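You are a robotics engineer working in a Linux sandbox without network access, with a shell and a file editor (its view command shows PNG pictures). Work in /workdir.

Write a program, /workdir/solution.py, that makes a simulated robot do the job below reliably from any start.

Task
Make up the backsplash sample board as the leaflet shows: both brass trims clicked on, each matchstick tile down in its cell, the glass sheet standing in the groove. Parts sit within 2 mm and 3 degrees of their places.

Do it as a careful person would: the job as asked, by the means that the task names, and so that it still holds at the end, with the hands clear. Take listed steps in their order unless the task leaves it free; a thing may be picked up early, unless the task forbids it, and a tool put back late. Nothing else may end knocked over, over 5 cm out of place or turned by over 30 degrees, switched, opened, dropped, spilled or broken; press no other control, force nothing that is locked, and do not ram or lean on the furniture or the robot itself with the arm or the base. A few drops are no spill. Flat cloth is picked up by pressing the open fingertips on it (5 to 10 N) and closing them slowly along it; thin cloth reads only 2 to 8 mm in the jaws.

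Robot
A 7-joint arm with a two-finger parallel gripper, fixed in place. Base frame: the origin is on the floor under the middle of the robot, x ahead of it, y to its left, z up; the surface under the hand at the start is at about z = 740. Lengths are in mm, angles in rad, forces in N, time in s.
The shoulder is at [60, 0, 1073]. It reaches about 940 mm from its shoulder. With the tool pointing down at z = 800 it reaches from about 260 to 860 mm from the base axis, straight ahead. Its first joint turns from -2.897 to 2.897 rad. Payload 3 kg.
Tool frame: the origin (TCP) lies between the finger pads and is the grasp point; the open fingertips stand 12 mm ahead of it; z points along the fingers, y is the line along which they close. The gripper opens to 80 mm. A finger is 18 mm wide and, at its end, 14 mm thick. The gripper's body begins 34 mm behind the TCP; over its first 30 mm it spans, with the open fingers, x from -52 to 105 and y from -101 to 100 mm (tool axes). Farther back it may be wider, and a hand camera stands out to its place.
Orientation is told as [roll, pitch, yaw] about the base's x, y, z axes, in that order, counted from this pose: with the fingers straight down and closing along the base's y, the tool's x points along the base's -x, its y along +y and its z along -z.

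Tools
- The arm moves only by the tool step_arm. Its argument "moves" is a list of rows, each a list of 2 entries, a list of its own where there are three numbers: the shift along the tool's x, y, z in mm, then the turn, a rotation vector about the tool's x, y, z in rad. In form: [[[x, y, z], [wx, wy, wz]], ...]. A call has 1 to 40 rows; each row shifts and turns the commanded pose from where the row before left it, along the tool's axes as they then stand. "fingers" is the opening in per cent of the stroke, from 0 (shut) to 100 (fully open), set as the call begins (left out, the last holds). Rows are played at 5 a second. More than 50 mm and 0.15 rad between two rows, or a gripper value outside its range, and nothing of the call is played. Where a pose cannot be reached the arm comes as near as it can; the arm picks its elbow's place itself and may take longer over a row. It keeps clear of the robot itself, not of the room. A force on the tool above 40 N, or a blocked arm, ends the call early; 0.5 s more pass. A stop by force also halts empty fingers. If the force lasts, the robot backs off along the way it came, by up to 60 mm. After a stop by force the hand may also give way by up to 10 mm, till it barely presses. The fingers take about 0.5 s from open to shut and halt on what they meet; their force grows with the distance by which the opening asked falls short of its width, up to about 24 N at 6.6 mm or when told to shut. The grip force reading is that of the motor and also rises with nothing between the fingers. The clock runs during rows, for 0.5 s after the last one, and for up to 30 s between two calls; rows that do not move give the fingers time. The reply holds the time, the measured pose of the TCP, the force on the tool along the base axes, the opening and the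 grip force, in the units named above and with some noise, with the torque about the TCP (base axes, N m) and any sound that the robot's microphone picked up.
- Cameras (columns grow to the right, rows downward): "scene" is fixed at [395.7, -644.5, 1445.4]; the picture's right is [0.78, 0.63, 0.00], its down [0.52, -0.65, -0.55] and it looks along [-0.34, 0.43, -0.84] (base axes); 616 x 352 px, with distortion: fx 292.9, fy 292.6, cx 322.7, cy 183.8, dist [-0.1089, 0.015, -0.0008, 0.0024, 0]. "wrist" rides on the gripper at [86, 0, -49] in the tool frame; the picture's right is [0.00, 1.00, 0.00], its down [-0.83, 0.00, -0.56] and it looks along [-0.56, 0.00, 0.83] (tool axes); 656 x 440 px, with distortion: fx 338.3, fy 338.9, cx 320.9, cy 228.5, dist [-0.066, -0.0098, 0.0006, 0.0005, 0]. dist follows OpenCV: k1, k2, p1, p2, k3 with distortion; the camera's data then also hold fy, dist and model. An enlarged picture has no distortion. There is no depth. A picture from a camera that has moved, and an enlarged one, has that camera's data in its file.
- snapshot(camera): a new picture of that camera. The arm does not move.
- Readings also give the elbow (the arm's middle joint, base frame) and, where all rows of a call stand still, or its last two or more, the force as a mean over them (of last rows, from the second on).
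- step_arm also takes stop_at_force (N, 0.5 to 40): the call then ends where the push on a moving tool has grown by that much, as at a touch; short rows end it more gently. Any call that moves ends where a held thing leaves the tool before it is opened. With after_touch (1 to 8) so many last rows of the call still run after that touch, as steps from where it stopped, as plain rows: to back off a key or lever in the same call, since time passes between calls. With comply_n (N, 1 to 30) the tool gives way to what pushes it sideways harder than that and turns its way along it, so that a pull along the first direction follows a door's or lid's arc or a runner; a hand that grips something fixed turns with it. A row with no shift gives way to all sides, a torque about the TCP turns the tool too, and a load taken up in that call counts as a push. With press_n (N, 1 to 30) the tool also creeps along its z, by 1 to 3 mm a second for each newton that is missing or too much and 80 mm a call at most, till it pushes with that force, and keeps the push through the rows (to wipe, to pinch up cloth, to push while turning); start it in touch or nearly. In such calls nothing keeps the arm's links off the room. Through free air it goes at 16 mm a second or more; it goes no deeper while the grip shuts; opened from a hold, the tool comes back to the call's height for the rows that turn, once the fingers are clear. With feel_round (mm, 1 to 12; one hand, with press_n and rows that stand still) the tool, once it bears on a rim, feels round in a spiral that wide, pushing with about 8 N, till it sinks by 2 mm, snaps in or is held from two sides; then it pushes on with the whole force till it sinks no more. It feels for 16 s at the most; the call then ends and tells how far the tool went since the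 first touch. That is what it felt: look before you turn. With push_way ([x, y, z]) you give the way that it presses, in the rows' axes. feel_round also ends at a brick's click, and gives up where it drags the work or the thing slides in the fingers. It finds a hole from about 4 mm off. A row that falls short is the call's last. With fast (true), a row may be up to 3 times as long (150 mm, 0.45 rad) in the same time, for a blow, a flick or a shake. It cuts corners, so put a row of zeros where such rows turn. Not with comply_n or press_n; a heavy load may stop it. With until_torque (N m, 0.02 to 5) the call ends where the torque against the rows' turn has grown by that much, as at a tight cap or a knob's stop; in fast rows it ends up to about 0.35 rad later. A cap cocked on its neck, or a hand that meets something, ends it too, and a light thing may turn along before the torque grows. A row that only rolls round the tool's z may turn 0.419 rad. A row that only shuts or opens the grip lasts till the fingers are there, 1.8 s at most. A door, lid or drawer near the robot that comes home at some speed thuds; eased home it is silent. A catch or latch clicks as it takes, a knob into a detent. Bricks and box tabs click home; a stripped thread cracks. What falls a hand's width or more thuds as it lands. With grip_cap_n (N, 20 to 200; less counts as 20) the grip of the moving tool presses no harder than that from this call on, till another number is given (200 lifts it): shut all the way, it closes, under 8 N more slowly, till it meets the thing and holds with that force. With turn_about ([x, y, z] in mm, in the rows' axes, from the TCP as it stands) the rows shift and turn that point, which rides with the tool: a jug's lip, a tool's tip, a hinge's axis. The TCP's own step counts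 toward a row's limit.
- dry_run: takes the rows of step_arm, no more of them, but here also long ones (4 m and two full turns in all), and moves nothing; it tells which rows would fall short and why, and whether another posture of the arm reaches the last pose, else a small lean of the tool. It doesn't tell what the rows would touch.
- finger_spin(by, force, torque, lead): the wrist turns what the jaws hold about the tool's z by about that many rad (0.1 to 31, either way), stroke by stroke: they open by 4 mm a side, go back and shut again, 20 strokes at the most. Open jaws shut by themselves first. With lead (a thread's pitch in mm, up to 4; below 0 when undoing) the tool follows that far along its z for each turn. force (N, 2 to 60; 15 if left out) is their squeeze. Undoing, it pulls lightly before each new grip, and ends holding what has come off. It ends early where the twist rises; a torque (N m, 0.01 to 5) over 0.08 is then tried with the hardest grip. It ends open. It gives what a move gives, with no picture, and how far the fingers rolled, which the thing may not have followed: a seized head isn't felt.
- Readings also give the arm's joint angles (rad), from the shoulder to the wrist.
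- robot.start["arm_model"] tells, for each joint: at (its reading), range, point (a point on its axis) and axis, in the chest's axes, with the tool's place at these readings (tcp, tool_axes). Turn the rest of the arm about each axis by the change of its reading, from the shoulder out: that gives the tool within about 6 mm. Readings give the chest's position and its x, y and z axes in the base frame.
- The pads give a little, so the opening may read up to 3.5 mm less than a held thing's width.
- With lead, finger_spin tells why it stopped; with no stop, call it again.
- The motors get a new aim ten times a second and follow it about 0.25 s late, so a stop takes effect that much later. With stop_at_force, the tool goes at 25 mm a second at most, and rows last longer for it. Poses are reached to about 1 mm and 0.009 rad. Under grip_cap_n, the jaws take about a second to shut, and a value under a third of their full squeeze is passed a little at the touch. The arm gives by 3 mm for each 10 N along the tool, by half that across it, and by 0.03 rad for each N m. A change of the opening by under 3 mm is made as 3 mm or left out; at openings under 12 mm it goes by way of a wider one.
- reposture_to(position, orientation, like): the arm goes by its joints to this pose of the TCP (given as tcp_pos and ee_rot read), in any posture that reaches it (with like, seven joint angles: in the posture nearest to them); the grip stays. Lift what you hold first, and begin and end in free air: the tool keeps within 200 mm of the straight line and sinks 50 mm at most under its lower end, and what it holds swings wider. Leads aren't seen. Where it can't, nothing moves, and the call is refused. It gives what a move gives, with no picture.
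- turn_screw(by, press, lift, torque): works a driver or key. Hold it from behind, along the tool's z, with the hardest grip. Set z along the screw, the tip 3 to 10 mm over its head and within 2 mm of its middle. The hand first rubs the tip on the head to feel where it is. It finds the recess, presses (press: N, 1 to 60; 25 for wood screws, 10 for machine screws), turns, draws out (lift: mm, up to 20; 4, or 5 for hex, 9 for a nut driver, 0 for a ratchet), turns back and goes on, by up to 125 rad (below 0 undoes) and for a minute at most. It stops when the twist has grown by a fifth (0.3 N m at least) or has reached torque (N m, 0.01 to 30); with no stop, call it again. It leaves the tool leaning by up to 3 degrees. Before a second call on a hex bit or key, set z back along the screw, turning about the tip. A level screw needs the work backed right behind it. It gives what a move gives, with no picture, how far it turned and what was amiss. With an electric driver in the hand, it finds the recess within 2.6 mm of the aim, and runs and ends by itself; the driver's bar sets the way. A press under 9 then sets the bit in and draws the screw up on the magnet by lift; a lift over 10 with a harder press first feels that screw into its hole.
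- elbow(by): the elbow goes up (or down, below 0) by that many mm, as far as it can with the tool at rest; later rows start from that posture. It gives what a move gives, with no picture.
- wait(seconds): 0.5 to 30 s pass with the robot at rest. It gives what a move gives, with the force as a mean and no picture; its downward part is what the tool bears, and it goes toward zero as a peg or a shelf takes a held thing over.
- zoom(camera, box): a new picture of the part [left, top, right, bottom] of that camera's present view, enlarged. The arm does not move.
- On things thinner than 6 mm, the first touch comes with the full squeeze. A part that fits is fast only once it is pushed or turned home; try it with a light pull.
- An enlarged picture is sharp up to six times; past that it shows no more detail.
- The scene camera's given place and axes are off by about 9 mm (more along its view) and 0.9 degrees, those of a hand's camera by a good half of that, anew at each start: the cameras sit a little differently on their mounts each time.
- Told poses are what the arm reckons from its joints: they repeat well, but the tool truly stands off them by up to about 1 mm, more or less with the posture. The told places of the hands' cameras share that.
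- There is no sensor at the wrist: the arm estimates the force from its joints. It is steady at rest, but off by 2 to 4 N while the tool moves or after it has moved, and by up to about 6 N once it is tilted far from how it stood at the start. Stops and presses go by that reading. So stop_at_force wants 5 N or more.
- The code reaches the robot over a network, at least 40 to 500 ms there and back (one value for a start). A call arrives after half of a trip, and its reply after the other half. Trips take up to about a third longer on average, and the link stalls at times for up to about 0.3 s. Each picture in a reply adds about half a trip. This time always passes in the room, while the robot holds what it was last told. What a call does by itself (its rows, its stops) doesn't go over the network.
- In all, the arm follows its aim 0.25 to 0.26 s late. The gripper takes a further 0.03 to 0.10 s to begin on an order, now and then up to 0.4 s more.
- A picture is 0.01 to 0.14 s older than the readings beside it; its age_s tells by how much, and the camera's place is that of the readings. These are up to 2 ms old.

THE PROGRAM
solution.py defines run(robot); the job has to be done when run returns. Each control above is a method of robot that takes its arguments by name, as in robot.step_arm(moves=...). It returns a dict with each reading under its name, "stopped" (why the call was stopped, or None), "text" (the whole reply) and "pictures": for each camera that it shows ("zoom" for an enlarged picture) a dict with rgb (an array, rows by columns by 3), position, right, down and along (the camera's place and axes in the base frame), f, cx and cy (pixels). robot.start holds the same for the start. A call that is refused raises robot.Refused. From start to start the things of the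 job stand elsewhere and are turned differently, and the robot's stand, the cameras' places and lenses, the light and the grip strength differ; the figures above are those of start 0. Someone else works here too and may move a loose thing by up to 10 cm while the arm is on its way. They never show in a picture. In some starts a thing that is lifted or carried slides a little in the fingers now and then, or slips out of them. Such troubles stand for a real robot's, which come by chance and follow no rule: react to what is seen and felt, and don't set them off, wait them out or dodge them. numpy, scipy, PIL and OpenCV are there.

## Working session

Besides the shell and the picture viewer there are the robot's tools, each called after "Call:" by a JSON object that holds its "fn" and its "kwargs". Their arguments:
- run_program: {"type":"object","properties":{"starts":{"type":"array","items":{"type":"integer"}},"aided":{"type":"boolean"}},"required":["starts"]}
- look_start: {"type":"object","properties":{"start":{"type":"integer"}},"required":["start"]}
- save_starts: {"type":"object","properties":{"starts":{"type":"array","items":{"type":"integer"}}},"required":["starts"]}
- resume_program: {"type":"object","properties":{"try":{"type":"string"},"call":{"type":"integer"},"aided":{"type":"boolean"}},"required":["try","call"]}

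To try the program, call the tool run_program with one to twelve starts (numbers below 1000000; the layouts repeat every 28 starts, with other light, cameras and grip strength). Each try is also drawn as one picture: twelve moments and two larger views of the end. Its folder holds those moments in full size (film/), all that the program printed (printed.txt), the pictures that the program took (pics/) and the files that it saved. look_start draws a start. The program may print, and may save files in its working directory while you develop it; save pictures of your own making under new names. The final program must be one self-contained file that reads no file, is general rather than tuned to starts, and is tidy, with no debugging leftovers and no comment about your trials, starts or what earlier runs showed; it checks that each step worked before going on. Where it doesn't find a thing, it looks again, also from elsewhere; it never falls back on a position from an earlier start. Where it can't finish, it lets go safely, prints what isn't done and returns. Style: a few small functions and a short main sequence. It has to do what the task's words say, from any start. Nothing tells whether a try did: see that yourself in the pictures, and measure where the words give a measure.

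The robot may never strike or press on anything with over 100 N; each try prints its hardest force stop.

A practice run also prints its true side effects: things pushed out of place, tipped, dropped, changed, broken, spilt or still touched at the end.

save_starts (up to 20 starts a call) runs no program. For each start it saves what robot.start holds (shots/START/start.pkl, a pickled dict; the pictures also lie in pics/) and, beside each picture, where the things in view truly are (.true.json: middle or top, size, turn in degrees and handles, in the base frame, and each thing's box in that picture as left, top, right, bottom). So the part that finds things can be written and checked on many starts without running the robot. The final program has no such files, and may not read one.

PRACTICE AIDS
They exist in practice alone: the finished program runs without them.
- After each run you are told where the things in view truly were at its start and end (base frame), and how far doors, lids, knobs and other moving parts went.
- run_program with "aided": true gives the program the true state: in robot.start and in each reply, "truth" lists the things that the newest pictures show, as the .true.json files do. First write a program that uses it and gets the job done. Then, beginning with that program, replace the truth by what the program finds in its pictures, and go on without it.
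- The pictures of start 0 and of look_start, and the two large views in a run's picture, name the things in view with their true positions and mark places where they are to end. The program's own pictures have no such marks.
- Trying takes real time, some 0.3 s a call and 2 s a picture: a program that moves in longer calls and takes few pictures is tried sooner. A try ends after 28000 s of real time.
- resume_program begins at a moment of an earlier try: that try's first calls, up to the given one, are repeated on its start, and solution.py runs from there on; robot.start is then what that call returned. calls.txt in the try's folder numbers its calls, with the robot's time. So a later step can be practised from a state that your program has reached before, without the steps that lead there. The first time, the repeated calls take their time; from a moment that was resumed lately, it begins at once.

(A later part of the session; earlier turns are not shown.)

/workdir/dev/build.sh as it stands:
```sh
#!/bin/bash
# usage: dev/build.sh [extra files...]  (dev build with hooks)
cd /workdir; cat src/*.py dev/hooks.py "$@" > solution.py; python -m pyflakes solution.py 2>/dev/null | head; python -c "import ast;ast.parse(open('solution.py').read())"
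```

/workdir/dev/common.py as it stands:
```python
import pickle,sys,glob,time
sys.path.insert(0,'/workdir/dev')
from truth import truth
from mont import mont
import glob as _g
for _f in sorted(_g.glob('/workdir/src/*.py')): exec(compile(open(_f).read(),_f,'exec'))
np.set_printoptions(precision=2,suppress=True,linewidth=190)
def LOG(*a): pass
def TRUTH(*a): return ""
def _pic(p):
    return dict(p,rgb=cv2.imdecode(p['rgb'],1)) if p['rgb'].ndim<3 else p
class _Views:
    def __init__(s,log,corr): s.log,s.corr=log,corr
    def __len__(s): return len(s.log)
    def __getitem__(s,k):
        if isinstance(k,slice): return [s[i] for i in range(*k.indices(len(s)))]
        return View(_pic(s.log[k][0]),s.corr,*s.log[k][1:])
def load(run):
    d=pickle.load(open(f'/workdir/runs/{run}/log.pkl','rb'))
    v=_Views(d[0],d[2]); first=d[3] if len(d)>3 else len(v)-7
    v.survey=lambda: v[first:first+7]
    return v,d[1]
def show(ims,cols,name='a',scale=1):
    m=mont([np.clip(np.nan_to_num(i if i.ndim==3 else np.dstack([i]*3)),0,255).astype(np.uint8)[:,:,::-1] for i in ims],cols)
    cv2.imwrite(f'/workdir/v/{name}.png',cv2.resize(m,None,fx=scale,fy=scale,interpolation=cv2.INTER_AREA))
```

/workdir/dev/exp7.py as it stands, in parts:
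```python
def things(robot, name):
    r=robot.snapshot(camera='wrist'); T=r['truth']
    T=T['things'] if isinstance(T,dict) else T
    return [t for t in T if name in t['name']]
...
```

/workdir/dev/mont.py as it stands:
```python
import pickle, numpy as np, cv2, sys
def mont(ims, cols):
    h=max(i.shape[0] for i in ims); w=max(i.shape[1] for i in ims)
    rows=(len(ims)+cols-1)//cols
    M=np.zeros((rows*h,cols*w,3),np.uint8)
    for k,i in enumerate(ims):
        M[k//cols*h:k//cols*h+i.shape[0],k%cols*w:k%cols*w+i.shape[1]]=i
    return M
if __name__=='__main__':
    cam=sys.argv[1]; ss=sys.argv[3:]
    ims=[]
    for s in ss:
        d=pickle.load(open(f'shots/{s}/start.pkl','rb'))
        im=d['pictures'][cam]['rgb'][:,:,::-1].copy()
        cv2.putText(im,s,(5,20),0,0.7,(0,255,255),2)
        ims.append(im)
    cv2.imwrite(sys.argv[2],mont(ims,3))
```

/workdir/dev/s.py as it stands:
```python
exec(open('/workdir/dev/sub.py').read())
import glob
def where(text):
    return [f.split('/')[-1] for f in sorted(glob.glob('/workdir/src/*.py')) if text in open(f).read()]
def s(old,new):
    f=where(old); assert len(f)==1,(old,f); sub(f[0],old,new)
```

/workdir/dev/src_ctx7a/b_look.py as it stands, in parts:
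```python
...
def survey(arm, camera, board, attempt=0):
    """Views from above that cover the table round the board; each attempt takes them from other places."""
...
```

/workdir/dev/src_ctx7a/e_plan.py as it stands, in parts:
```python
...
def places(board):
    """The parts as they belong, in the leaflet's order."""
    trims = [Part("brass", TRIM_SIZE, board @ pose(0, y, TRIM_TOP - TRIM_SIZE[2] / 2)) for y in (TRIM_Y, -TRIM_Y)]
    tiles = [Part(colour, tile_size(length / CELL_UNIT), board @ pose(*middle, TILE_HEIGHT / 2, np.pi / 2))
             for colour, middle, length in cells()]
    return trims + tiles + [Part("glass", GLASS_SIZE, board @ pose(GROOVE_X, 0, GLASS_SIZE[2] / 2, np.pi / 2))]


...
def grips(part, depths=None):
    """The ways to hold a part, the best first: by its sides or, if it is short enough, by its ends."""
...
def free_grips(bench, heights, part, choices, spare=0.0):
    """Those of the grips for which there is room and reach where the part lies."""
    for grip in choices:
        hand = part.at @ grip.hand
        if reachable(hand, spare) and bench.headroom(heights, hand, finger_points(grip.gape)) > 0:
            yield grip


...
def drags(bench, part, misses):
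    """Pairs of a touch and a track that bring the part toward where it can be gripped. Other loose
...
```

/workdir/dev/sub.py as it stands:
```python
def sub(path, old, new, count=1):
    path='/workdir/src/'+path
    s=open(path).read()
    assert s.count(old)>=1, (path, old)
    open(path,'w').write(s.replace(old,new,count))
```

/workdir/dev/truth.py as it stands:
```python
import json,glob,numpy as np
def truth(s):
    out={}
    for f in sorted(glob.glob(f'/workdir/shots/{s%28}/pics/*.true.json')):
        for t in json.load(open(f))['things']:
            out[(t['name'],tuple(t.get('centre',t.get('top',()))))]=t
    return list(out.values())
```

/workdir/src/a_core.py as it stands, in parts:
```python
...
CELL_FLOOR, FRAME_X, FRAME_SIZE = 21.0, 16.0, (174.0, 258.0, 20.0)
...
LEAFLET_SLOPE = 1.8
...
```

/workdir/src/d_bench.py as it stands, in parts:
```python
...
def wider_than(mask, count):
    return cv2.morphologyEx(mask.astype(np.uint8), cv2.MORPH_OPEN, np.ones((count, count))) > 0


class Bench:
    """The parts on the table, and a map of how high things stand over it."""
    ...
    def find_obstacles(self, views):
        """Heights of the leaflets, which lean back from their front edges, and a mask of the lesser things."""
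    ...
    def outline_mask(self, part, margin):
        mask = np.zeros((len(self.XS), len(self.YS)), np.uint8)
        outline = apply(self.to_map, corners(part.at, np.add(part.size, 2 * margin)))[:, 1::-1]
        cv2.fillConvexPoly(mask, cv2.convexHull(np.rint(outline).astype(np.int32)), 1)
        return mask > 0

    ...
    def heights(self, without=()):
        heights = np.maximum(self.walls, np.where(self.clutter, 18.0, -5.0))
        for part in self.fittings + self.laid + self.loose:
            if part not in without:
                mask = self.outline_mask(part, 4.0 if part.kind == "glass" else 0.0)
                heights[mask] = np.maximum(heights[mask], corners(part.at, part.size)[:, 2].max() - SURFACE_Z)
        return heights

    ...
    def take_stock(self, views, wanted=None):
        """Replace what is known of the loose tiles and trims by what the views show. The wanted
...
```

View /workdir/v/a.png

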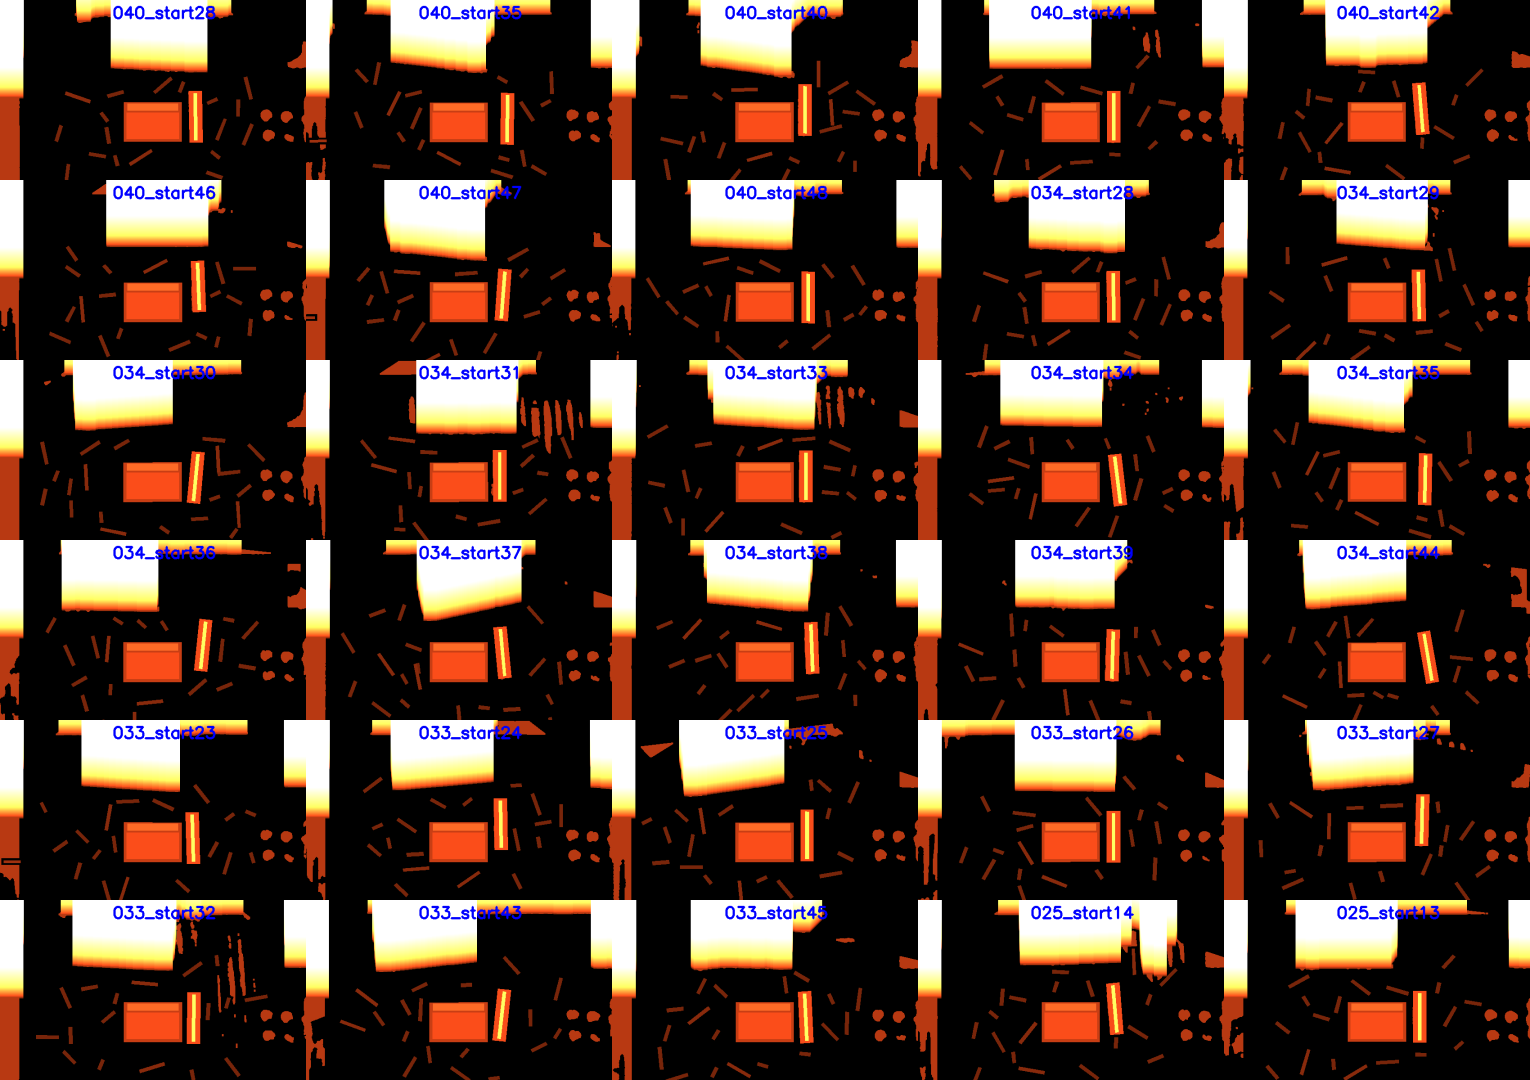

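```bash
cd /workdir; cat > /tmp/p3.py <<'EOF'
exec(open('/workdir/dev/s.py').read())
s('''        self.walls, self.clutter = self.find_obstacles(views)
        self.fittings = [''','''        self.fittings = [''')
s('''        self.goals, self.loose, self.laid, self.colours = places(board), [], [], {}
''','''        self.goals, self.loose, self.laid, self.colours = places(board), [], [], {}
        self.views, self.walls, self.clutter = views, None, None
        self.find_obstacles(views)
''')
s('''        """Heights of the leaflets, which lean back from their front edges, and a mask of the lesser things."""
''','''        """Note the heights of the leaflets, which lean back from their front edges, and mark the lesser things."""
''')
s('''        clutter[(np.abs(self.XS - FRAME_X) < 110)[:, None] & (np.abs(self.YS) < 145)] = False
''','''        clutter[self.outline_mask(self.fittings[0], 20.0)] = False
''')
s('''        return np.where(depth > 0, np.minimum(LEAFLET_SLOPE * depth + 5, 290), -5.0), wider_than(clutter, 4)
''','''        self.walls = np.where(depth > 0, np.minimum(LEAFLET_SLOPE * depth + 5, 290), -5.0)
        self.clutter = wider_than(clutter, 4)
''')
s('''        else:
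            self.bench.take_stock(views, goal)
''','''        else:
            self.bench.find_obstacles(self.bench.views + views)
            self.bench.take_stock(views, goal)
''')
EOF
python /tmp/p3.py; cat > dev/t_remap.py <<'EOF'
exec(open('/workdir/dev/common.py').read())
views,board=load('040_start42'); b=Bench(board,views.survey()); ims=[]
def pic():
    H=b.heights(); ims.append(np.dstack([np.clip(H*8+40,0,255),np.clip(H*2.5+12,0,255),np.clip(H,0,255)])[::-1,::-1])
pic()
for k in (51,58,72):
    t=time.time(); b.find_obstacles(b.views+views[k:k+7]); b.take_stock(views[k:k+7]); pic(); print(time.time()-t,len(b.loose))
    p=[p for p in b.loose if p.kind=='teal' and p.size[0]==74 and p.at[0,3]>800][0]
    print(any(free_grips(b,b.heights([p]),p,grips(p))), next(drags(b,p,0),[None,None])[1])
show(ims,2,scale=.7)
EOF
python dev/t_remap.py; dev/build.sh; python -c "
import random
random.seed(8)
print([ (random.randrange(100,35000)*28+l) for l in (14,21,22,23,24,25,26,27,0,1,2,3)])"
```

```text
11.446285247802734 11
False [[ -0.    -0.    -1.2 ]
 [-73.59 -73.49  -1.2 ]]
11.762996912002563 10
False [[ -0.     0.    -1.2 ]
 [-75.05  83.14  -1.2 ]]
11.347498416900635 10
False [[ -0.    -0.    -1.2 ]
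 [-73.59 -73.49  -1.2 ]]
[418810, 682521, 691622, 234635, 357192, 83157, 159122, 253931, 456848, 931953, 387046, 738083]
```

View /workdir/v/a.png

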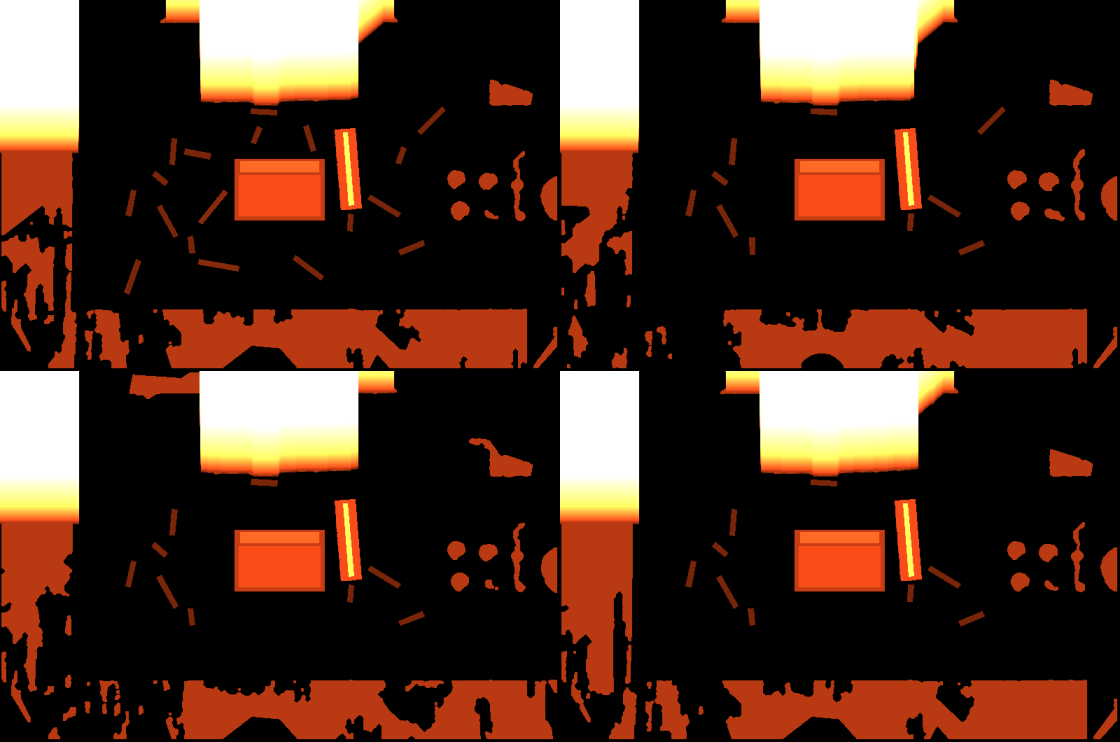

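Call:
{"fn": "run_program", "kwargs": {"starts": [42,682521,691622,234635,357192,83157,159122,253931,456848,931953]}}

```text
start 42: the program ran to its end; ended at 794 s after 390 calls; force stops 5, the hardest at 40 N; side effects: none; picture: runs/041_start42/film.png
truly, at the start (base frame, mm): medium matchstick tile middle [821.0, -5.0, 745.0], turned 87.0 degrees; short matchstick tile middle [503.0, -252.0, 745.0], turned 175.0 degrees; medium matchstick tile middle [700.0, 185.0, 745.0], turned -101.0 degrees; long matchstick tile middle [375.0, -132.0, 745.0], turned 53.0 degrees; long matchstick tile middle [349.0, 370.0, 745.0], turned -20.0 degrees; short matchstick tile middle [630.0, 292.0, 745.0], turned 49.0 degrees; medium matchstick tile middle [745.0, -136.0, 745.0], turned 18.0 degrees; medium matchstick tile middle [432.0, -426.0, 745.0], turned -68.0 degrees; medium matchstick tile middle [708.0, 254.0, 745.0], turned -5.0 degrees; medium matchstick tile middle [560.0, 375.0, 745.0], turned -12.0 degrees; short matchstick tile middle [441.0, 203.0, 745.0], turned 6.0 degrees; long matchstick tile middle [508.0, 271.0, 745.0], turned -151.0 degrees; long matchstick tile middle [552.0, -347.0, 745.0], turned -121.0 degrees; short matchstick tile middle [753.0, 16.0, 745.0], turned -21.0 degrees; long matchstick tile middle [795.0, -484.0, 745.0], turned 135.0 degrees; short matchstick tile middle [696.0, -396.0, 745.0], turned -21.0 degrees
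truly, at the end (base frame, mm): medium matchstick tile middle [592.0, -37.0, 766.0], turned 90.0 degrees; short matchstick tile middle [535.0, 28.0, 766.0], turned -90.0 degrees; medium matchstick tile middle [630.0, -115.0, 766.0], turned 90.0 degrees; long matchstick tile middle [611.0, 2.0, 766.0], turned 90.0 degrees; long matchstick tile middle [611.0, -102.0, 766.0], turned -91.0 degrees; short matchstick tile middle [535.0, -128.0, 766.0], turned 90.0 degrees; medium matchstick tile middle [630.0, 15.0, 766.0], turned 90.0 degrees; medium matchstick tile middle [573.0, -63.0, 766.0], turned -90.0 degrees; medium matchstick tile middle [572.0, 15.0, 766.0], turned -90.0 degrees; medium matchstick tile middle [591.0, -115.0, 766.0], turned -90.0 degrees; short matchstick tile middle [572.0, -128.0, 766.0], turned -90.0 degrees; long matchstick tile middle [553.0, 2.0, 766.0], turned 90.0 degrees; long matchstick tile middle [553.0, -102.0, 766.0], turned -90.0 degrees; short matchstick tile middle [630.0, -50.0, 766.0], turned -90.0 degrees; long matchstick tile middle [795.0, -484.0, 745.0], turned 135.0 degrees; short matchstick tile middle [592.0, 28.0, 766.0], turned 90.0 degrees
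grey part: the arm did not get where it was sent
grey part: the arm did not get where it was sent
grey part: the arm did not get where it was sent
grey part: the arm did not get where it was sent
Not done: part 17 (grey)

start 682521: the program ran to its end; ended at 690 s after 432 calls; force stops 0; side effects: none; picture: runs/041_start682521/film.png
truly, at the start (base frame, mm): medium matchstick tile middle [235.0, 690.0, 745.0], turned -50.0 degrees; short matchstick tile middle [696.0, 443.0, 745.0], turned 137.0 degrees; medium matchstick tile middle [445.0, 670.0, 745.0], turned -145.0 degrees; long matchstick tile middle [753.0, 278.0, 745.0], turned 45.0 degrees; long matchstick tile middle [363.0, 690.0, 745.0], turned -174.0 degrees; short matchstick tile middle [143.0, 700.0, 745.0], turned -165.0 degrees; medium matchstick tile middle [652.0, 165.0, 745.0], turned -86.0 degrees; medium matchstick tile middle [759.0, 166.0, 745.0], turned -59.0 degrees; medium matchstick tile middle [53.0, 670.0, 745.0], turned 64.0 degrees; medium matchstick tile middle [164.0, 428.0, 745.0], turned -20.0 degrees; short matchstick tile middle [297.0, 614.0, 745.0], turned 72.0 degrees; long matchstick tile middle [304.0, 377.0, 745.0], turned 26.0 degrees; long matchstick tile middle [871.0, 176.0, 745.0], turned -57.0 degrees; short matchstick tile middle [378.0, 239.0, 745.0], turned 111.0 degrees; long matchstick tile middle [588.0, -39.0, 745.0], turned -27.0 degrees; short matchstick tile middle [514.0, 167.0, 745.0], turned -141.0 degrees
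truly, at the end (base frame, mm): medium matchstick tile middle [435.0, 526.0, 766.0], turned -45.0 degrees; short matchstick tile middle [358.0, 468.0, 766.0], turned 136.0 degrees; medium matchstick tile middle [526.0, 435.0, 766.0], turned 134.0 degrees; long matchstick tile middle [430.0, 504.0, 766.0], turned 135.0 degrees; long matchstick tile middle [504.0, 430.0, 766.0], turned 135.0 degrees; short matchstick tile middle [468.0, 358.0, 766.0], turned 135.0 degrees; medium matchstick tile middle [444.0, 463.0, 766.0], turned -45.0 degrees; medium matchstick tile middle [500.0, 407.0, 766.0], turned -45.0 degrees; medium matchstick tile middle [394.0, 486.0, 766.0], turned -45.0 degrees; medium matchstick tile middle [449.0, 431.0, 766.0], turned -46.0 degrees; short matchstick tile middle [495.0, 385.0, 766.0], turned -45.0 degrees; long matchstick tile middle [390.0, 464.0, 766.0], turned -45.0 degrees; long matchstick tile middle [464.0, 390.0, 766.0], turned -45.0 degrees; short matchstick tile middle [481.0, 480.0, 766.0], turned 136.0 degrees; long matchstick tile middle [414.0, 413.0, 766.0], turned -45.0 degrees; short matchstick tile middle [399.0, 509.0, 766.0], turned -45.0 degrees
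blue part: there is no room to set it down
blue part: there is no room to set it down
blue part: there is no room to set it down
The board is made up.

start 691622: the program ran to its end; ended at 907 s after 458 calls; force stops 0; side effects: none; picture: runs/041_start691622/film.png
truly, at the start (base frame, mm): medium matchstick tile middle [628.0, 197.0, 745.0], turned -109.0 degrees; short matchstick tile middle [678.0, -154.0, 745.0], turned -125.0 degrees; medium matchstick tile middle [378.0, 172.0, 745.0], turned -148.0 degrees; long matchstick tile middle [595.0, -316.0, 745.0], turned 31.0 degrees; long matchstick tile middle [695.0, 302.0, 745.0], turned -65.0 degrees; short matchstick tile middle [422.0, 1.0, 745.0], turned -129.0 degrees; medium matchstick tile middle [533.0, -396.0, 745.0], turned 27.0 degrees; medium matchstick tile middle [369.0, -492.0, 745.0], turned -97.0 degrees; medium matchstick tile middle [706.0, 190.0, 745.0], turned 27.0 degrees; medium matchstick tile middle [315.0, 270.0, 745.0], turned -39.0 degrees; short matchstick tile middle [558.0, 227.0, 745.0], turned -2.0 degrees; long matchstick tile middle [747.0, 422.0, 745.0], turned 1.0 degrees; long matchstick tile middle [525.0, -470.0, 745.0], turned 149.0 degrees; short matchstick tile middle [369.0, -187.0, 745.0], turned -148.0 degrees; long matchstick tile middle [788.0, -439.0, 745.0], turned 124.0 degrees; short matchstick tile middle [492.0, -314.0, 745.0], turned -148.0 degrees
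truly, at the end (base frame, mm): medium matchstick tile middle [580.0, 15.0, 766.0], turned -90.0 degrees; short matchstick tile middle [484.0, 28.0, 766.0], turned -90.0 degrees; medium matchstick tile middle [580.0, -115.0, 766.0], turned 90.0 degrees; long matchstick tile middle [561.0, 2.0, 766.0], turned 90.0 degrees; long matchstick tile middle [561.0, -102.0, 766.0], turned -90.0 degrees; short matchstick tile middle [542.0, 28.0, 766.0], turned -90.0 degrees; medium matchstick tile middle [542.0, -37.0, 766.0], turned 90.0 degrees; medium matchstick tile middle [541.0, -115.0, 766.0], turned -90.0 degrees; medium matchstick tile middle [523.0, 15.0, 766.0], turned 90.0 degrees; medium matchstick tile middle [522.0, -63.0, 766.0], turned -90.0 degrees; short matchstick tile middle [522.0, -128.0, 766.0], turned -90.0 degrees; long matchstick tile middle [504.0, 2.0, 766.0], turned -90.0 degrees; long matchstick tile middle [504.0, -102.0, 766.0], turned -90.0 degrees; short matchstick tile middle [580.0, -50.0, 766.0], turned -90.0 degrees; long matchstick tile middle [485.0, -50.0, 766.0], turned 90.0 degrees; short matchstick tile middle [485.0, -129.0, 766.0], turned 90.0 degrees
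The board is made up.

start 234635: the program ran to its end; ended at 915 s after 420 calls; force stops 0; side effects: none; picture: runs/041_start234635/film.png
truly, at the start (base frame, mm): medium matchstick tile middle [420.0, 332.0, 745.0], turned 164.0 degrees; short matchstick tile middle [659.0, -343.0, 745.0], turned -53.0 degrees; medium matchstick tile middle [539.0, 169.0, 745.0], turned 7.0 degrees; long matchstick tile middle [711.0, -45.0, 745.0], turned 65.0 degrees; long matchstick tile middle [329.0, 204.0, 745.0], turned 16.0 degrees; short matchstick tile middle [704.0, 484.0, 745.0], turned 27.0 degrees; medium matchstick tile middle [514.0, -268.0, 745.0], turned 151.0 degrees; medium matchstick tile middle [354.0, -133.0, 745.0], turned 47.0 degrees; medium matchstick tile middle [573.0, 313.0, 745.0], turned -135.0 degrees; medium matchstick tile middle [528.0, 410.0, 745.0], turned -54.0 degrees; short matchstick tile middle [492.0, 249.0, 745.0], turned -36.0 degrees; long matchstick tile middle [728.0, 111.0, 745.0], turned 93.0 degrees; long matchstick tile middle [761.0, -216.0, 745.0], turned 40.0 degrees; short matchstick tile middle [476.0, -441.0, 745.0], turned -162.0 degrees; long matchstick tile middle [452.0, -332.0, 745.0], turned 163.0 degrees; short matchstick tile middle [674.0, -435.0, 745.0], turned -113.0 degrees
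truly, at the end (base frame, mm): medium matchstick tile middle [542.0, 13.0, 766.0], turned 90.0 degrees; short matchstick tile middle [579.0, 0.0, 766.0], turned -90.0 degrees; medium matchstick tile middle [580.0, -65.0, 766.0], turned -90.0 degrees; long matchstick tile middle [561.0, 52.0, 766.0], turned 90.0 degrees; long matchstick tile middle [484.0, 0.0, 766.0], turned -90.0 degrees; short matchstick tile middle [485.0, -78.0, 766.0], turned -90.0 degrees; medium matchstick tile middle [580.0, 65.0, 766.0], turned -91.0 degrees; medium matchstick tile middle [522.0, -13.0, 766.0], turned 90.0 degrees; medium matchstick tile middle [522.0, 65.0, 766.0], turned -90.0 degrees; medium matchstick tile middle [542.0, -65.0, 766.0], turned -90.0 degrees; short matchstick tile middle [523.0, -78.0, 766.0], turned -89.0 degrees; long matchstick tile middle [503.0, 52.0, 766.0], turned 90.0 degrees; long matchstick tile middle [504.0, -52.0, 766.0], turned 90.0 degrees; short matchstick tile middle [484.0, 78.0, 766.0], turned -90.0 degrees; long matchstick tile middle [560.0, -52.0, 766.0], turned -90.0 degrees; short matchstick tile middle [542.0, 78.0, 766.0], turned -90.0 degrees
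The board is made up.

start 357192: the program ran to its end; ended at 755 s after 420 calls; force stops 0; side effects: none; picture: runs/041_start357192/film.png
truly, at the start (base frame, mm): medium matchstick tile middle [720.0, 91.0, 745.0], turned -118.0 degrees; short matchstick tile middle [800.0, -254.0, 745.0], turned -87.0 degrees; medium matchstick tile middle [336.0, 254.0, 745.0], turned 46.0 degrees; long matchstick tile middle [559.0, -256.0, 745.0], turned -168.0 degrees; long matchstick tile middle [803.0, 381.0, 745.0], turned -53.0 degrees; short matchstick tile middle [617.0, 360.0, 745.0], turned -65.0 degrees; medium matchstick tile middle [633.0, -374.0, 745.0], turned -81.0 degrees; medium matchstick tile middle [374.0, -259.0, 745.0], turned -154.0 degrees; medium matchstick tile middle [493.0, 195.0, 745.0], turned 93.0 degrees; medium matchstick tile middle [511.0, 374.0, 745.0], turned -132.0 degrees; short matchstick tile middle [544.0, 310.0, 745.0], turned 12.0 degrees; long matchstick tile middle [622.0, 231.0, 745.0], turned -125.0 degrees; long matchstick tile middle [716.0, -343.0, 745.0], turned 21.0 degrees; short matchstick tile middle [726.0, -38.0, 745.0], turned -52.0 degrees; long matchstick tile middle [666.0, -456.0, 745.0], turned 0.0 degrees; short matchstick tile middle [547.0, -355.0, 745.0], turned 10.0 degrees
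truly, at the end (base frame, mm): medium matchstick tile middle [580.0, 65.0, 766.0], turned -90.0 degrees; short matchstick tile middle [580.0, 0.0, 766.0], turned -90.0 degrees; medium matchstick tile middle [579.0, -65.0, 766.0], turned -90.0 degrees; long matchstick tile middle [561.0, 52.0, 766.0], turned -90.0 degrees; long matchstick tile middle [484.0, 0.0, 766.0], turned -90.0 degrees; short matchstick tile middle [485.0, -78.0, 766.0], turned -90.0 degrees; medium matchstick tile middle [542.0, 13.0, 766.0], turned -91.0 degrees; medium matchstick tile middle [542.0, -65.0, 766.0], turned -90.0 degrees; medium matchstick tile middle [523.0, 65.0, 766.0], turned 89.0 degrees; medium matchstick tile middle [522.0, -13.0, 766.0], turned -90.0 degrees; short matchstick tile middle [523.0, -78.0, 766.0], turned -89.0 degrees; long matchstick tile middle [503.0, 52.0, 766.0], turned -90.0 degrees; long matchstick tile middle [503.0, -52.0, 766.0], turned 90.0 degrees; short matchstick tile middle [485.0, 78.0, 766.0], turned -90.0 degrees; long matchstick tile middle [561.0, -52.0, 766.0], turned 90.0 degrees; short matchstick tile middle [541.0, 78.0, 766.0], turned 90.0 degrees
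The board is made up.

start 83157: the program ran to its end; ended at 968 s after 458 calls; force stops 1, the hardest at 40 N; side effects: none; picture: runs/041_start83157/film.png
truly, at the start (base frame, mm): medium matchstick tile middle [738.0, 122.0, 745.0], turned 123.0 degrees; short matchstick tile middle [432.0, -38.0, 745.0], turned -66.0 degrees; medium matchstick tile middle [507.0, 410.0, 745.0], turned 95.0 degrees; long matchstick tile middle [385.0, -139.0, 745.0], turned -140.0 degrees; long matchstick tile middle [583.0, 278.0, 745.0], turned -10.0 degrees; short matchstick tile middle [691.0, 473.0, 745.0], turned 116.0 degrees; medium matchstick tile middle [848.0, -317.0, 745.0], turned -132.0 degrees; medium matchstick tile middle [532.0, -408.0, 745.0], turned -117.0 degrees; medium matchstick tile middle [629.0, 383.0, 745.0], turned -161.0 degrees; medium matchstick tile middle [715.0, 320.0, 745.0], turned -132.0 degrees; short matchstick tile middle [431.0, 204.0, 745.0], turned 38.0 degrees; long matchstick tile middle [486.0, 277.0, 745.0], turned -90.0 degrees; long matchstick tile middle [453.0, -343.0, 745.0], turned 100.0 degrees; short matchstick tile middle [849.0, -258.0, 745.0], turned -173.0 degrees; long matchstick tile middle [817.0, -445.0, 745.0], turned 157.0 degrees; short matchstick tile middle [723.0, -332.0, 745.0], turned 165.0 degrees
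truly, at the end (base frame, mm): medium matchstick tile middle [630.0, 15.0, 766.0], turned 90.0 degrees; short matchstick tile middle [630.0, -50.0, 766.0], turned -90.0 degrees; medium matchstick tile middle [630.0, -115.0, 766.0], turned 90.0 degrees; long matchstick tile middle [610.0, 2.0, 766.0], turned -90.0 degrees; long matchstick tile middle [611.0, -102.0, 766.0], turned -90.0 degrees; short matchstick tile middle [534.0, -128.0, 766.0], turned 90.0 degrees; medium matchstick tile middle [591.0, -37.0, 766.0], turned -90.0 degrees; medium matchstick tile middle [592.0, -115.0, 766.0], turned -90.0 degrees; medium matchstick tile middle [573.0, 15.0, 766.0], turned 90.0 degrees; medium matchstick tile middle [573.0, -63.0, 766.0], turned -90.0 degrees; short matchstick tile middle [573.0, -128.0, 766.0], turned -90.0 degrees; long matchstick tile middle [554.0, 2.0, 766.0], turned -90.0 degrees; long matchstick tile middle [554.0, -102.0, 766.0], turned 90.0 degrees; short matchstick tile middle [535.0, 28.0, 766.0], turned -90.0 degrees; long matchstick tile middle [535.0, -50.0, 766.0], turned 90.0 degrees; short matchstick tile middle [591.0, 28.0, 766.0], turned -90.0 degrees
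The board is made up.

start 159122: the program ran to its end; ended at 914 s after 422 calls; force stops 0; side effects: none; picture: runs/041_start159122/film.png
truly, at the start (base frame, mm): medium matchstick tile middle [612.0, 104.0, 745.0], turned 106.0 degrees; short matchstick tile middle [405.0, -228.0, 745.0], turned 32.0 degrees; medium matchstick tile middle [719.0, 280.0, 745.0], turned -155.0 degrees; long matchstick tile middle [428.0, -474.0, 745.0], turned 178.0 degrees; long matchstick tile middle [426.0, 264.0, 745.0], turned -30.0 degrees; short matchstick tile middle [507.0, 222.0, 745.0], turned 72.0 degrees; medium matchstick tile middle [566.0, -372.0, 745.0], turned 9.0 degrees; medium matchstick tile middle [809.0, -359.0, 745.0], turned -139.0 degrees; medium matchstick tile middle [320.0, 116.0, 745.0], turned -161.0 degrees; medium matchstick tile middle [490.0, 376.0, 745.0], turned 159.0 degrees; short matchstick tile middle [406.0, 127.0, 745.0], turned -8.0 degrees; long matchstick tile middle [674.0, 106.0, 745.0], turned -96.0 degrees; long matchstick tile middle [590.0, -489.0, 745.0], turned -170.0 degrees; short matchstick tile middle [709.0, -509.0, 745.0], turned 58.0 degrees; long matchstick tile middle [706.0, -202.0, 745.0], turned -140.0 degrees; short matchstick tile middle [670.0, -410.0, 745.0], turned 163.0 degrees
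truly, at the end (base frame, mm): medium matchstick tile middle [541.0, -87.0, 766.0], turned 90.0 degrees; short matchstick tile middle [580.0, -100.0, 766.0], turned 90.0 degrees; medium matchstick tile middle [580.0, -165.0, 766.0], turned 90.0 degrees; long matchstick tile middle [561.0, -48.0, 766.0], turned -90.0 degrees; long matchstick tile middle [561.0, -152.0, 766.0], turned -90.0 degrees; short matchstick tile middle [484.0, -178.0, 766.0], turned -90.0 degrees; medium matchstick tile middle [579.0, -35.0, 766.0], turned 90.0 degrees; medium matchstick tile middle [522.0, -113.0, 766.0], turned -90.0 degrees; medium matchstick tile middle [522.0, -35.0, 766.0], turned 90.0 degrees; medium matchstick tile middle [542.0, -165.0, 766.0], turned 90.0 degrees; short matchstick tile middle [523.0, -178.0, 766.0], turned -90.0 degrees; long matchstick tile middle [504.0, -48.0, 766.0], turned -90.0 degrees; long matchstick tile middle [503.0, -152.0, 766.0], turned -90.0 degrees; short matchstick tile middle [484.0, -22.0, 766.0], turned 90.0 degrees; long matchstick tile middle [485.0, -100.0, 766.0], turned -90.0 degrees; short matchstick tile middle [542.0, -22.0, 766.0], turned -90.0 degrees
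The board is made up.

start 253931: the program ran to its end; ended at 717 s after 402 calls; force stops 0; side effects: none; picture: runs/041_start253931/film.png
truly, at the start (base frame, mm): medium matchstick tile middle [749.0, 97.0, 745.0], turned -89.0 degrees; short matchstick tile middle [444.0, -21.0, 745.0], turned -163.0 degrees; medium matchstick tile middle [379.0, 106.0, 745.0], turned -163.0 degrees; long matchstick tile middle [498.0, -223.0, 745.0], turned -23.0 degrees; long matchstick tile middle [412.0, 374.0, 745.0], turned -66.0 degrees; short matchstick tile middle [466.0, 385.0, 745.0], turned -81.0 degrees; medium matchstick tile middle [637.0, -310.0, 745.0], turned -10.0 degrees; medium matchstick tile middle [468.0, -472.0, 745.0], turned 126.0 degrees; medium matchstick tile middle [566.0, 513.0, 745.0], turned 2.0 degrees; medium matchstick tile middle [734.0, 456.0, 745.0], turned -150.0 degrees; short matchstick tile middle [559.0, 251.0, 745.0], turned -11.0 degrees; long matchstick tile middle [759.0, -66.0, 745.0], turned 92.0 degrees; long matchstick tile middle [377.0, -381.0, 745.0], turned -145.0 degrees; short matchstick tile middle [559.0, -286.0, 745.0], turned -7.0 degrees; long matchstick tile middle [649.0, -402.0, 745.0], turned 145.0 degrees; short matchstick tile middle [753.0, -273.0, 745.0], turned -173.0 degrees
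truly, at the end (base frame, mm): medium matchstick tile middle [630.0, 65.0, 766.0], turned -90.0 degrees; short matchstick tile middle [535.0, 78.0, 766.0], turned -90.0 degrees; medium matchstick tile middle [630.0, -65.0, 766.0], turned 90.0 degrees; long matchstick tile middle [611.0, 52.0, 766.0], turned 90.0 degrees; long matchstick tile middle [535.0, 1.0, 766.0], turned -90.0 degrees; short matchstick tile middle [591.0, 79.0, 766.0], turned -90.0 degrees; medium matchstick tile middle [592.0, 13.0, 766.0], turned 90.0 degrees; medium matchstick tile middle [592.0, -65.0, 766.0], turned 90.0 degrees; medium matchstick tile middle [573.0, 66.0, 766.0], turned -90.0 degrees; medium matchstick tile middle [573.0, -12.0, 766.0], turned 90.0 degrees; short matchstick tile middle [573.0, -78.0, 766.0], turned -90.0 degrees; long matchstick tile middle [554.0, 53.0, 766.0], turned 90.0 degrees; long matchstick tile middle [553.0, -51.0, 766.0], turned -90.0 degrees; short matchstick tile middle [630.0, 1.0, 766.0], turned 91.0 degrees; long matchstick tile middle [611.0, -51.0, 766.0], turned 90.0 degrees; short matchstick tile middle [535.0, -77.0, 766.0], turned -90.0 degrees
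The board is made up.

start 456848: the program ran to its end; ended at 805 s after 414 calls; force stops 0; side effects: none; picture: runs/041_start456848/film.png
truly, at the start (base frame, mm): medium matchstick tile middle [451.0, 246.0, 745.0], turned 81.0 degrees; short matchstick tile middle [690.0, -265.0, 745.0], turned 112.0 degrees; medium matchstick tile middle [722.0, 166.0, 745.0], turned 106.0 degrees; long matchstick tile middle [541.0, -422.0, 745.0], turned -23.0 degrees; long matchstick tile middle [361.0, 382.0, 745.0], turned 173.0 degrees; short matchstick tile middle [620.0, 216.0, 745.0], turned -143.0 degrees; medium matchstick tile middle [661.0, -379.0, 745.0], turned -1.0 degrees; medium matchstick tile middle [362.0, -273.0, 745.0], turned -108.0 degrees; medium matchstick tile middle [539.0, 200.0, 745.0], turned -171.0 degrees; medium matchstick tile middle [547.0, 418.0, 745.0], turned 162.0 degrees; short matchstick tile middle [427.0, 163.0, 745.0], turned 16.0 degrees; long matchstick tile middle [761.0, -44.0, 745.0], turned -49.0 degrees; long matchstick tile middle [565.0, -303.0, 745.0], turned -22.0 degrees; short matchstick tile middle [753.0, -127.0, 745.0], turned -21.0 degrees; long matchstick tile middle [749.0, -424.0, 745.0], turned 15.0 degrees; short matchstick tile middle [453.0, -278.0, 745.0], turned 51.0 degrees
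truly, at the end (base frame, mm): medium matchstick tile middle [592.0, 13.0, 766.0], turned 90.0 degrees; short matchstick tile middle [630.0, 0.0, 766.0], turned 89.0 degrees; medium matchstick tile middle [630.0, -65.0, 766.0], turned 90.0 degrees; long matchstick tile middle [610.0, 52.0, 766.0], turned 90.0 degrees; long matchstick tile middle [611.0, -52.0, 766.0], turned 90.0 degrees; short matchstick tile middle [592.0, 78.0, 766.0], turned -90.0 degrees; medium matchstick tile middle [630.0, 65.0, 766.0], turned 90.0 degrees; medium matchstick tile middle [573.0, -13.0, 766.0], turned -90.0 degrees; medium matchstick tile middle [573.0, 65.0, 766.0], turned 90.0 degrees; medium matchstick tile middle [592.0, -65.0, 766.0], turned 90.0 degrees; short matchstick tile middle [573.0, -78.0, 766.0], turned -90.0 degrees; long matchstick tile middle [554.0, 52.0, 766.0], turned -90.0 degrees; long matchstick tile middle [554.0, -52.0, 766.0], turned 90.0 degrees; short matchstick tile middle [535.0, 78.0, 766.0], turned -90.0 degrees; long matchstick tile middle [535.0, 0.0, 766.0], turned 90.0 degrees; short matchstick tile middle [535.0, -78.0, 766.0], turned -90.0 degrees
The board is made up.

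start 931953: the program ran to its end; ended at 711 s after 414 calls; force stops 0; side effects: none; picture: runs/041_start931953/film.png
truly, at the start (base frame, mm): medium matchstick tile middle [885.0, -255.0, 745.0], turned 136.0 degrees; short matchstick tile middle [304.0, -314.0, 745.0], turned 17.0 degrees; medium matchstick tile middle [394.0, -262.0, 745.0], turned -146.0 degrees; long matchstick tile middle [363.0, -681.0, 745.0], turned -33.0 degrees; long matchstick tile middle [349.0, -175.0, 745.0], turned -99.0 degrees; short matchstick tile middle [550.0, -541.0, 745.0], turned 159.0 degrees; medium matchstick tile middle [76.0, -486.0, 745.0], turned 23.0 degrees; medium matchstick tile middle [214.0, -441.0, 745.0], turned -129.0 degrees; medium matchstick tile middle [791.0, -93.0, 745.0], turned -168.0 degrees; medium matchstick tile middle [668.0, -294.0, 745.0], turned -22.0 degrees; short matchstick tile middle [498.0, -113.0, 745.0], turned -65.0 degrees; long matchstick tile middle [668.0, 7.0, 745.0], turned -99.0 degrees; long matchstick tile middle [355.0, -759.0, 745.0], turned -32.0 degrees; short matchstick tile middle [59.0, -630.0, 745.0], turned 169.0 degrees; long matchstick tile middle [192.0, -698.0, 745.0], turned 159.0 degrees; short matchstick tile middle [210.0, -562.0, 745.0], turned 76.0 degrees
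truly, at the end (base frame, mm): medium matchstick tile middle [463.0, -374.0, 766.0], turned 45.0 degrees; short matchstick tile middle [468.0, -287.0, 766.0], turned 45.0 degrees; medium matchstick tile middle [435.0, -456.0, 766.0], turned -135.0 degrees; long matchstick tile middle [504.0, -360.0, 766.0], turned 45.0 degrees; long matchstick tile middle [413.0, -343.0, 766.0], turned -135.0 degrees; short matchstick tile middle [509.0, -328.0, 766.0], turned -135.0 degrees; medium matchstick tile middle [526.0, -364.0, 766.0], turned 45.0 degrees; medium matchstick tile middle [431.0, -379.0, 766.0], turned -135.0 degrees; medium matchstick tile middle [486.0, -324.0, 766.0], turned -136.0 degrees; medium matchstick tile middle [407.0, -429.0, 766.0], turned -135.0 degrees; short matchstick tile middle [385.0, -424.0, 766.0], turned -135.0 degrees; long matchstick tile middle [463.0, -319.0, 766.0], turned -135.0 degrees; long matchstick tile middle [390.0, -393.0, 766.0], turned -135.0 degrees; short matchstick tile middle [481.0, -410.0, 766.0], turned -135.0 degrees; long matchstick tile middle [430.0, -433.0, 766.0], turned -135.0 degrees; short matchstick tile middle [359.0, -398.0, 766.0], turned -135.0 degrees
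The board is made up.
```

```bash
cd /workdir; python dev/ev.py runs/041_start*; python dev/ev.py 041_start42:16 24 | cut -c1-240; grep EVENT runs/041_start42/log.txt | cut -c1-300 | tail -5; grep TROUBLE runs/041_start42/log.txt | head -1 | cut -c1-900;  grep -h "board now" runs/041_start*/log.txt
```

```text
041_start159122 1:rp 5:hn 10:pf,rp 11:sl,rp 15:sl 16:sl 18:ge
041_start234635 0:rp 1:SLID 5:sl 13:sl 17:sl 18:ge2
041_start253931 3:hn 11:sl 17:sl 18:ge
041_start357192 0:SLID 3:pf 5:sl 9:rp 15:sl 16:sl 18:ge
041_start42 8:sl,f40 15:sl 16:tr4,f408 18:ge
041_start456848 13:SLID 14:sl 15:sl3 18:ge
041_start682521 4:tr3 5:sl 14:sl 18:ge
041_start691622 1:sl,rp 5:pf2,sl 13:sl 15:sl 16:sl 17:sl 18:ge
041_start83157 5:sv,pf,SLID 7:rp 8:sl 13:f40 15:sl 16:hn,sl 17:sl,lo 18:ge
041_start931953 2:rp 3:SLID 5:sl 8:sl 11:sl 18:ge
041_start42 ===== 16 grey 100.0 call 336
grip [499.3 600.43] 743.98 [-26. 0.] 10.0 24.0 turn 0.61
 EVENT 338 692.7 None stopped in row 22: the force on the tool passed its limit at 40 N (the readings are from after the stop); the commanded pose is now the measured one
TROUBLE the arm did not get where it was sent t: 692.7 | tcp_pos: [505.1, 613.4, 835.3] | ee_rot: [-0.002, -0.004, 1.565] | force: [0.6, -1.2, -1.4] | torque: [0.13, -0.1
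grip [499.3 600.43] 743.98 [-26. 0.] 10.0 17.0 turn 0.61
 EVENT 341 697.0 None stopped in row 5: the force on the tool passed its limit at 40 N (the readings are from after the stop); the commanded pose is now the measured one 
TROUBLE the arm did not get where it was sent t: 697.0 | tcp_pos: [503.8, 616.6, 870.7] | ee_rot: [-0.002, -0.002, 1.568] | force: [0.4, 0.3, 0.3] | torque: [0.01, -0.04,
grip [499.3 600.43] 743.98 [-26. 0.] 10.0 24.0 turn 0.61
 EVENT 344 700.7 None stopped in row 4: the force on the tool passed its limit at 40 N (the readings are from after the stop); the commanded pose is now the measured one 
TROUBLE the arm did not get where it was sent t: 700.7 | tcp_pos: [502.5, 619.3, 878.2] | ee_rot: [-0.011, -0.006, 1.565] | force: [0.0, -0.4, 0.7] | torque: [-0.04, 0.07
grip [499.3 600.43] 743.98 [-26. 0.] 10.0 17.0 turn 0.61
 EVENT 347 704.6 None stopped in row 5: the force on the tool passed its limit at 40 N (the readings are from after the stop); the commanded pose is now the measured one 
TROUBLE the arm did not get where it was sent t: 704.6 | tcp_pos: [502.3, 620.6, 879.2] | ee_rot: [-0.003, -0.002, 1.567] | force: [0.8, -1.0, 0.2] | torque: [0.08, -0.04
  EVENT 195 410.5 None stopped in row 1: the force on the tool passed its limit at 40 N (the readings are from after the stop); the commanded pose is now the measured one [591.7, -35.1, 783.4] 21.1
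  EVENT 338 692.7 None stopped in row 22: the force on the tool passed its limit at 40 N (the readings are from after the stop); the commanded pose is now the measured one [505.1, 613.4, 835.3] 24.0
  EVENT 341 697.0 None stopped in row 5: the force on the tool passed its limit at 40 N (the readings are from after the stop); the commanded pose is now the measured one [503.8, 616.6, 870.7] 17.1
  EVENT 344 700.7 None stopped in row 4: the force on the tool passed its limit at 40 N (the readings are from after the stop); the commanded pose is now the measured one [502.5, 619.3, 878.2] 24.0
  EVENT 347 704.6 None stopped in row 5: the force on the tool passed its limit at 40 N (the readings are from after the stop); the commanded pose is now the measured one [502.3, 620.6, 879.2] 17.1
TROUBLE the arm did not get where it was sent t: 692.7 | tcp_pos: [505.1, 613.4, 835.3] | ee_rot: [-0.002, -0.004, 1.565] | force: [0.6, -1.2, -1.4] | torque: [0.13, -0.1, -0.13] | width: 24.0 | grasp_force: 0.0 | joint angles: [0.878, 0.953, 0.096, 1.216, -0.096, 0.972, -0.578] | elbow: [249.0, 240.0, 1189.1] | joints allow a turn about the tool's z of: [2.967, -3.316] | chest position: [0.1, 0.0, 1073.0] | chest axes: [[1.0, 0.0001, 0.0], [-0.0001, 1.0, 0.0], [0.0, 0.0, 1.0]] | stops so far: 2, the hardest at 40 N | stopped in row 22: the force on the tool passed its limit at 40 N (the readings are from after the stop); the commanded pose is now the measured one
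board now [-0.53 -0.67  0.23] 0.92 1
board now [-0.28 -0.25  0.15] 0.88 1
board now [-0.05  0.04 -0.03] 0.89 1
board now [-0.27  0.18 -0.06] 0.73 1
board now [-0.02  0.07  0.01] 0.92 1
board now [-0.73  0.24 -0.1 ] 0.82 1
board now [-0.57 -0.8   0.02] 0.92 1
board now [ 0.51 -0.32  0.04] 0.82 1
board now [-0.19  0.08 -0.11] 0.91 1
board now [-0.5   0.18 -0.24] 0.85 1
board now [-0.45 -0.04 -0.07] 0.96 1
board now [0.16 0.07 0.02] 0.81 1
board now [-0.22 -0.04  0.17] 0.88 1
board now [-0.47  0.38  0.07] 0.82 1
board now [-0.8  -0.68  0.01] 0.95 1
board now [-0.02 -0.09  0.16] 0.88 1
board now [-0.56 -0.49  0.17] 0.88 1
board now [-0.19 -0.07  0.11] 0.76 1
board now [-0.27  0.58 -0.06] 0.93 1
board now [-0.39  0.12  0.08] 0.76 1
```

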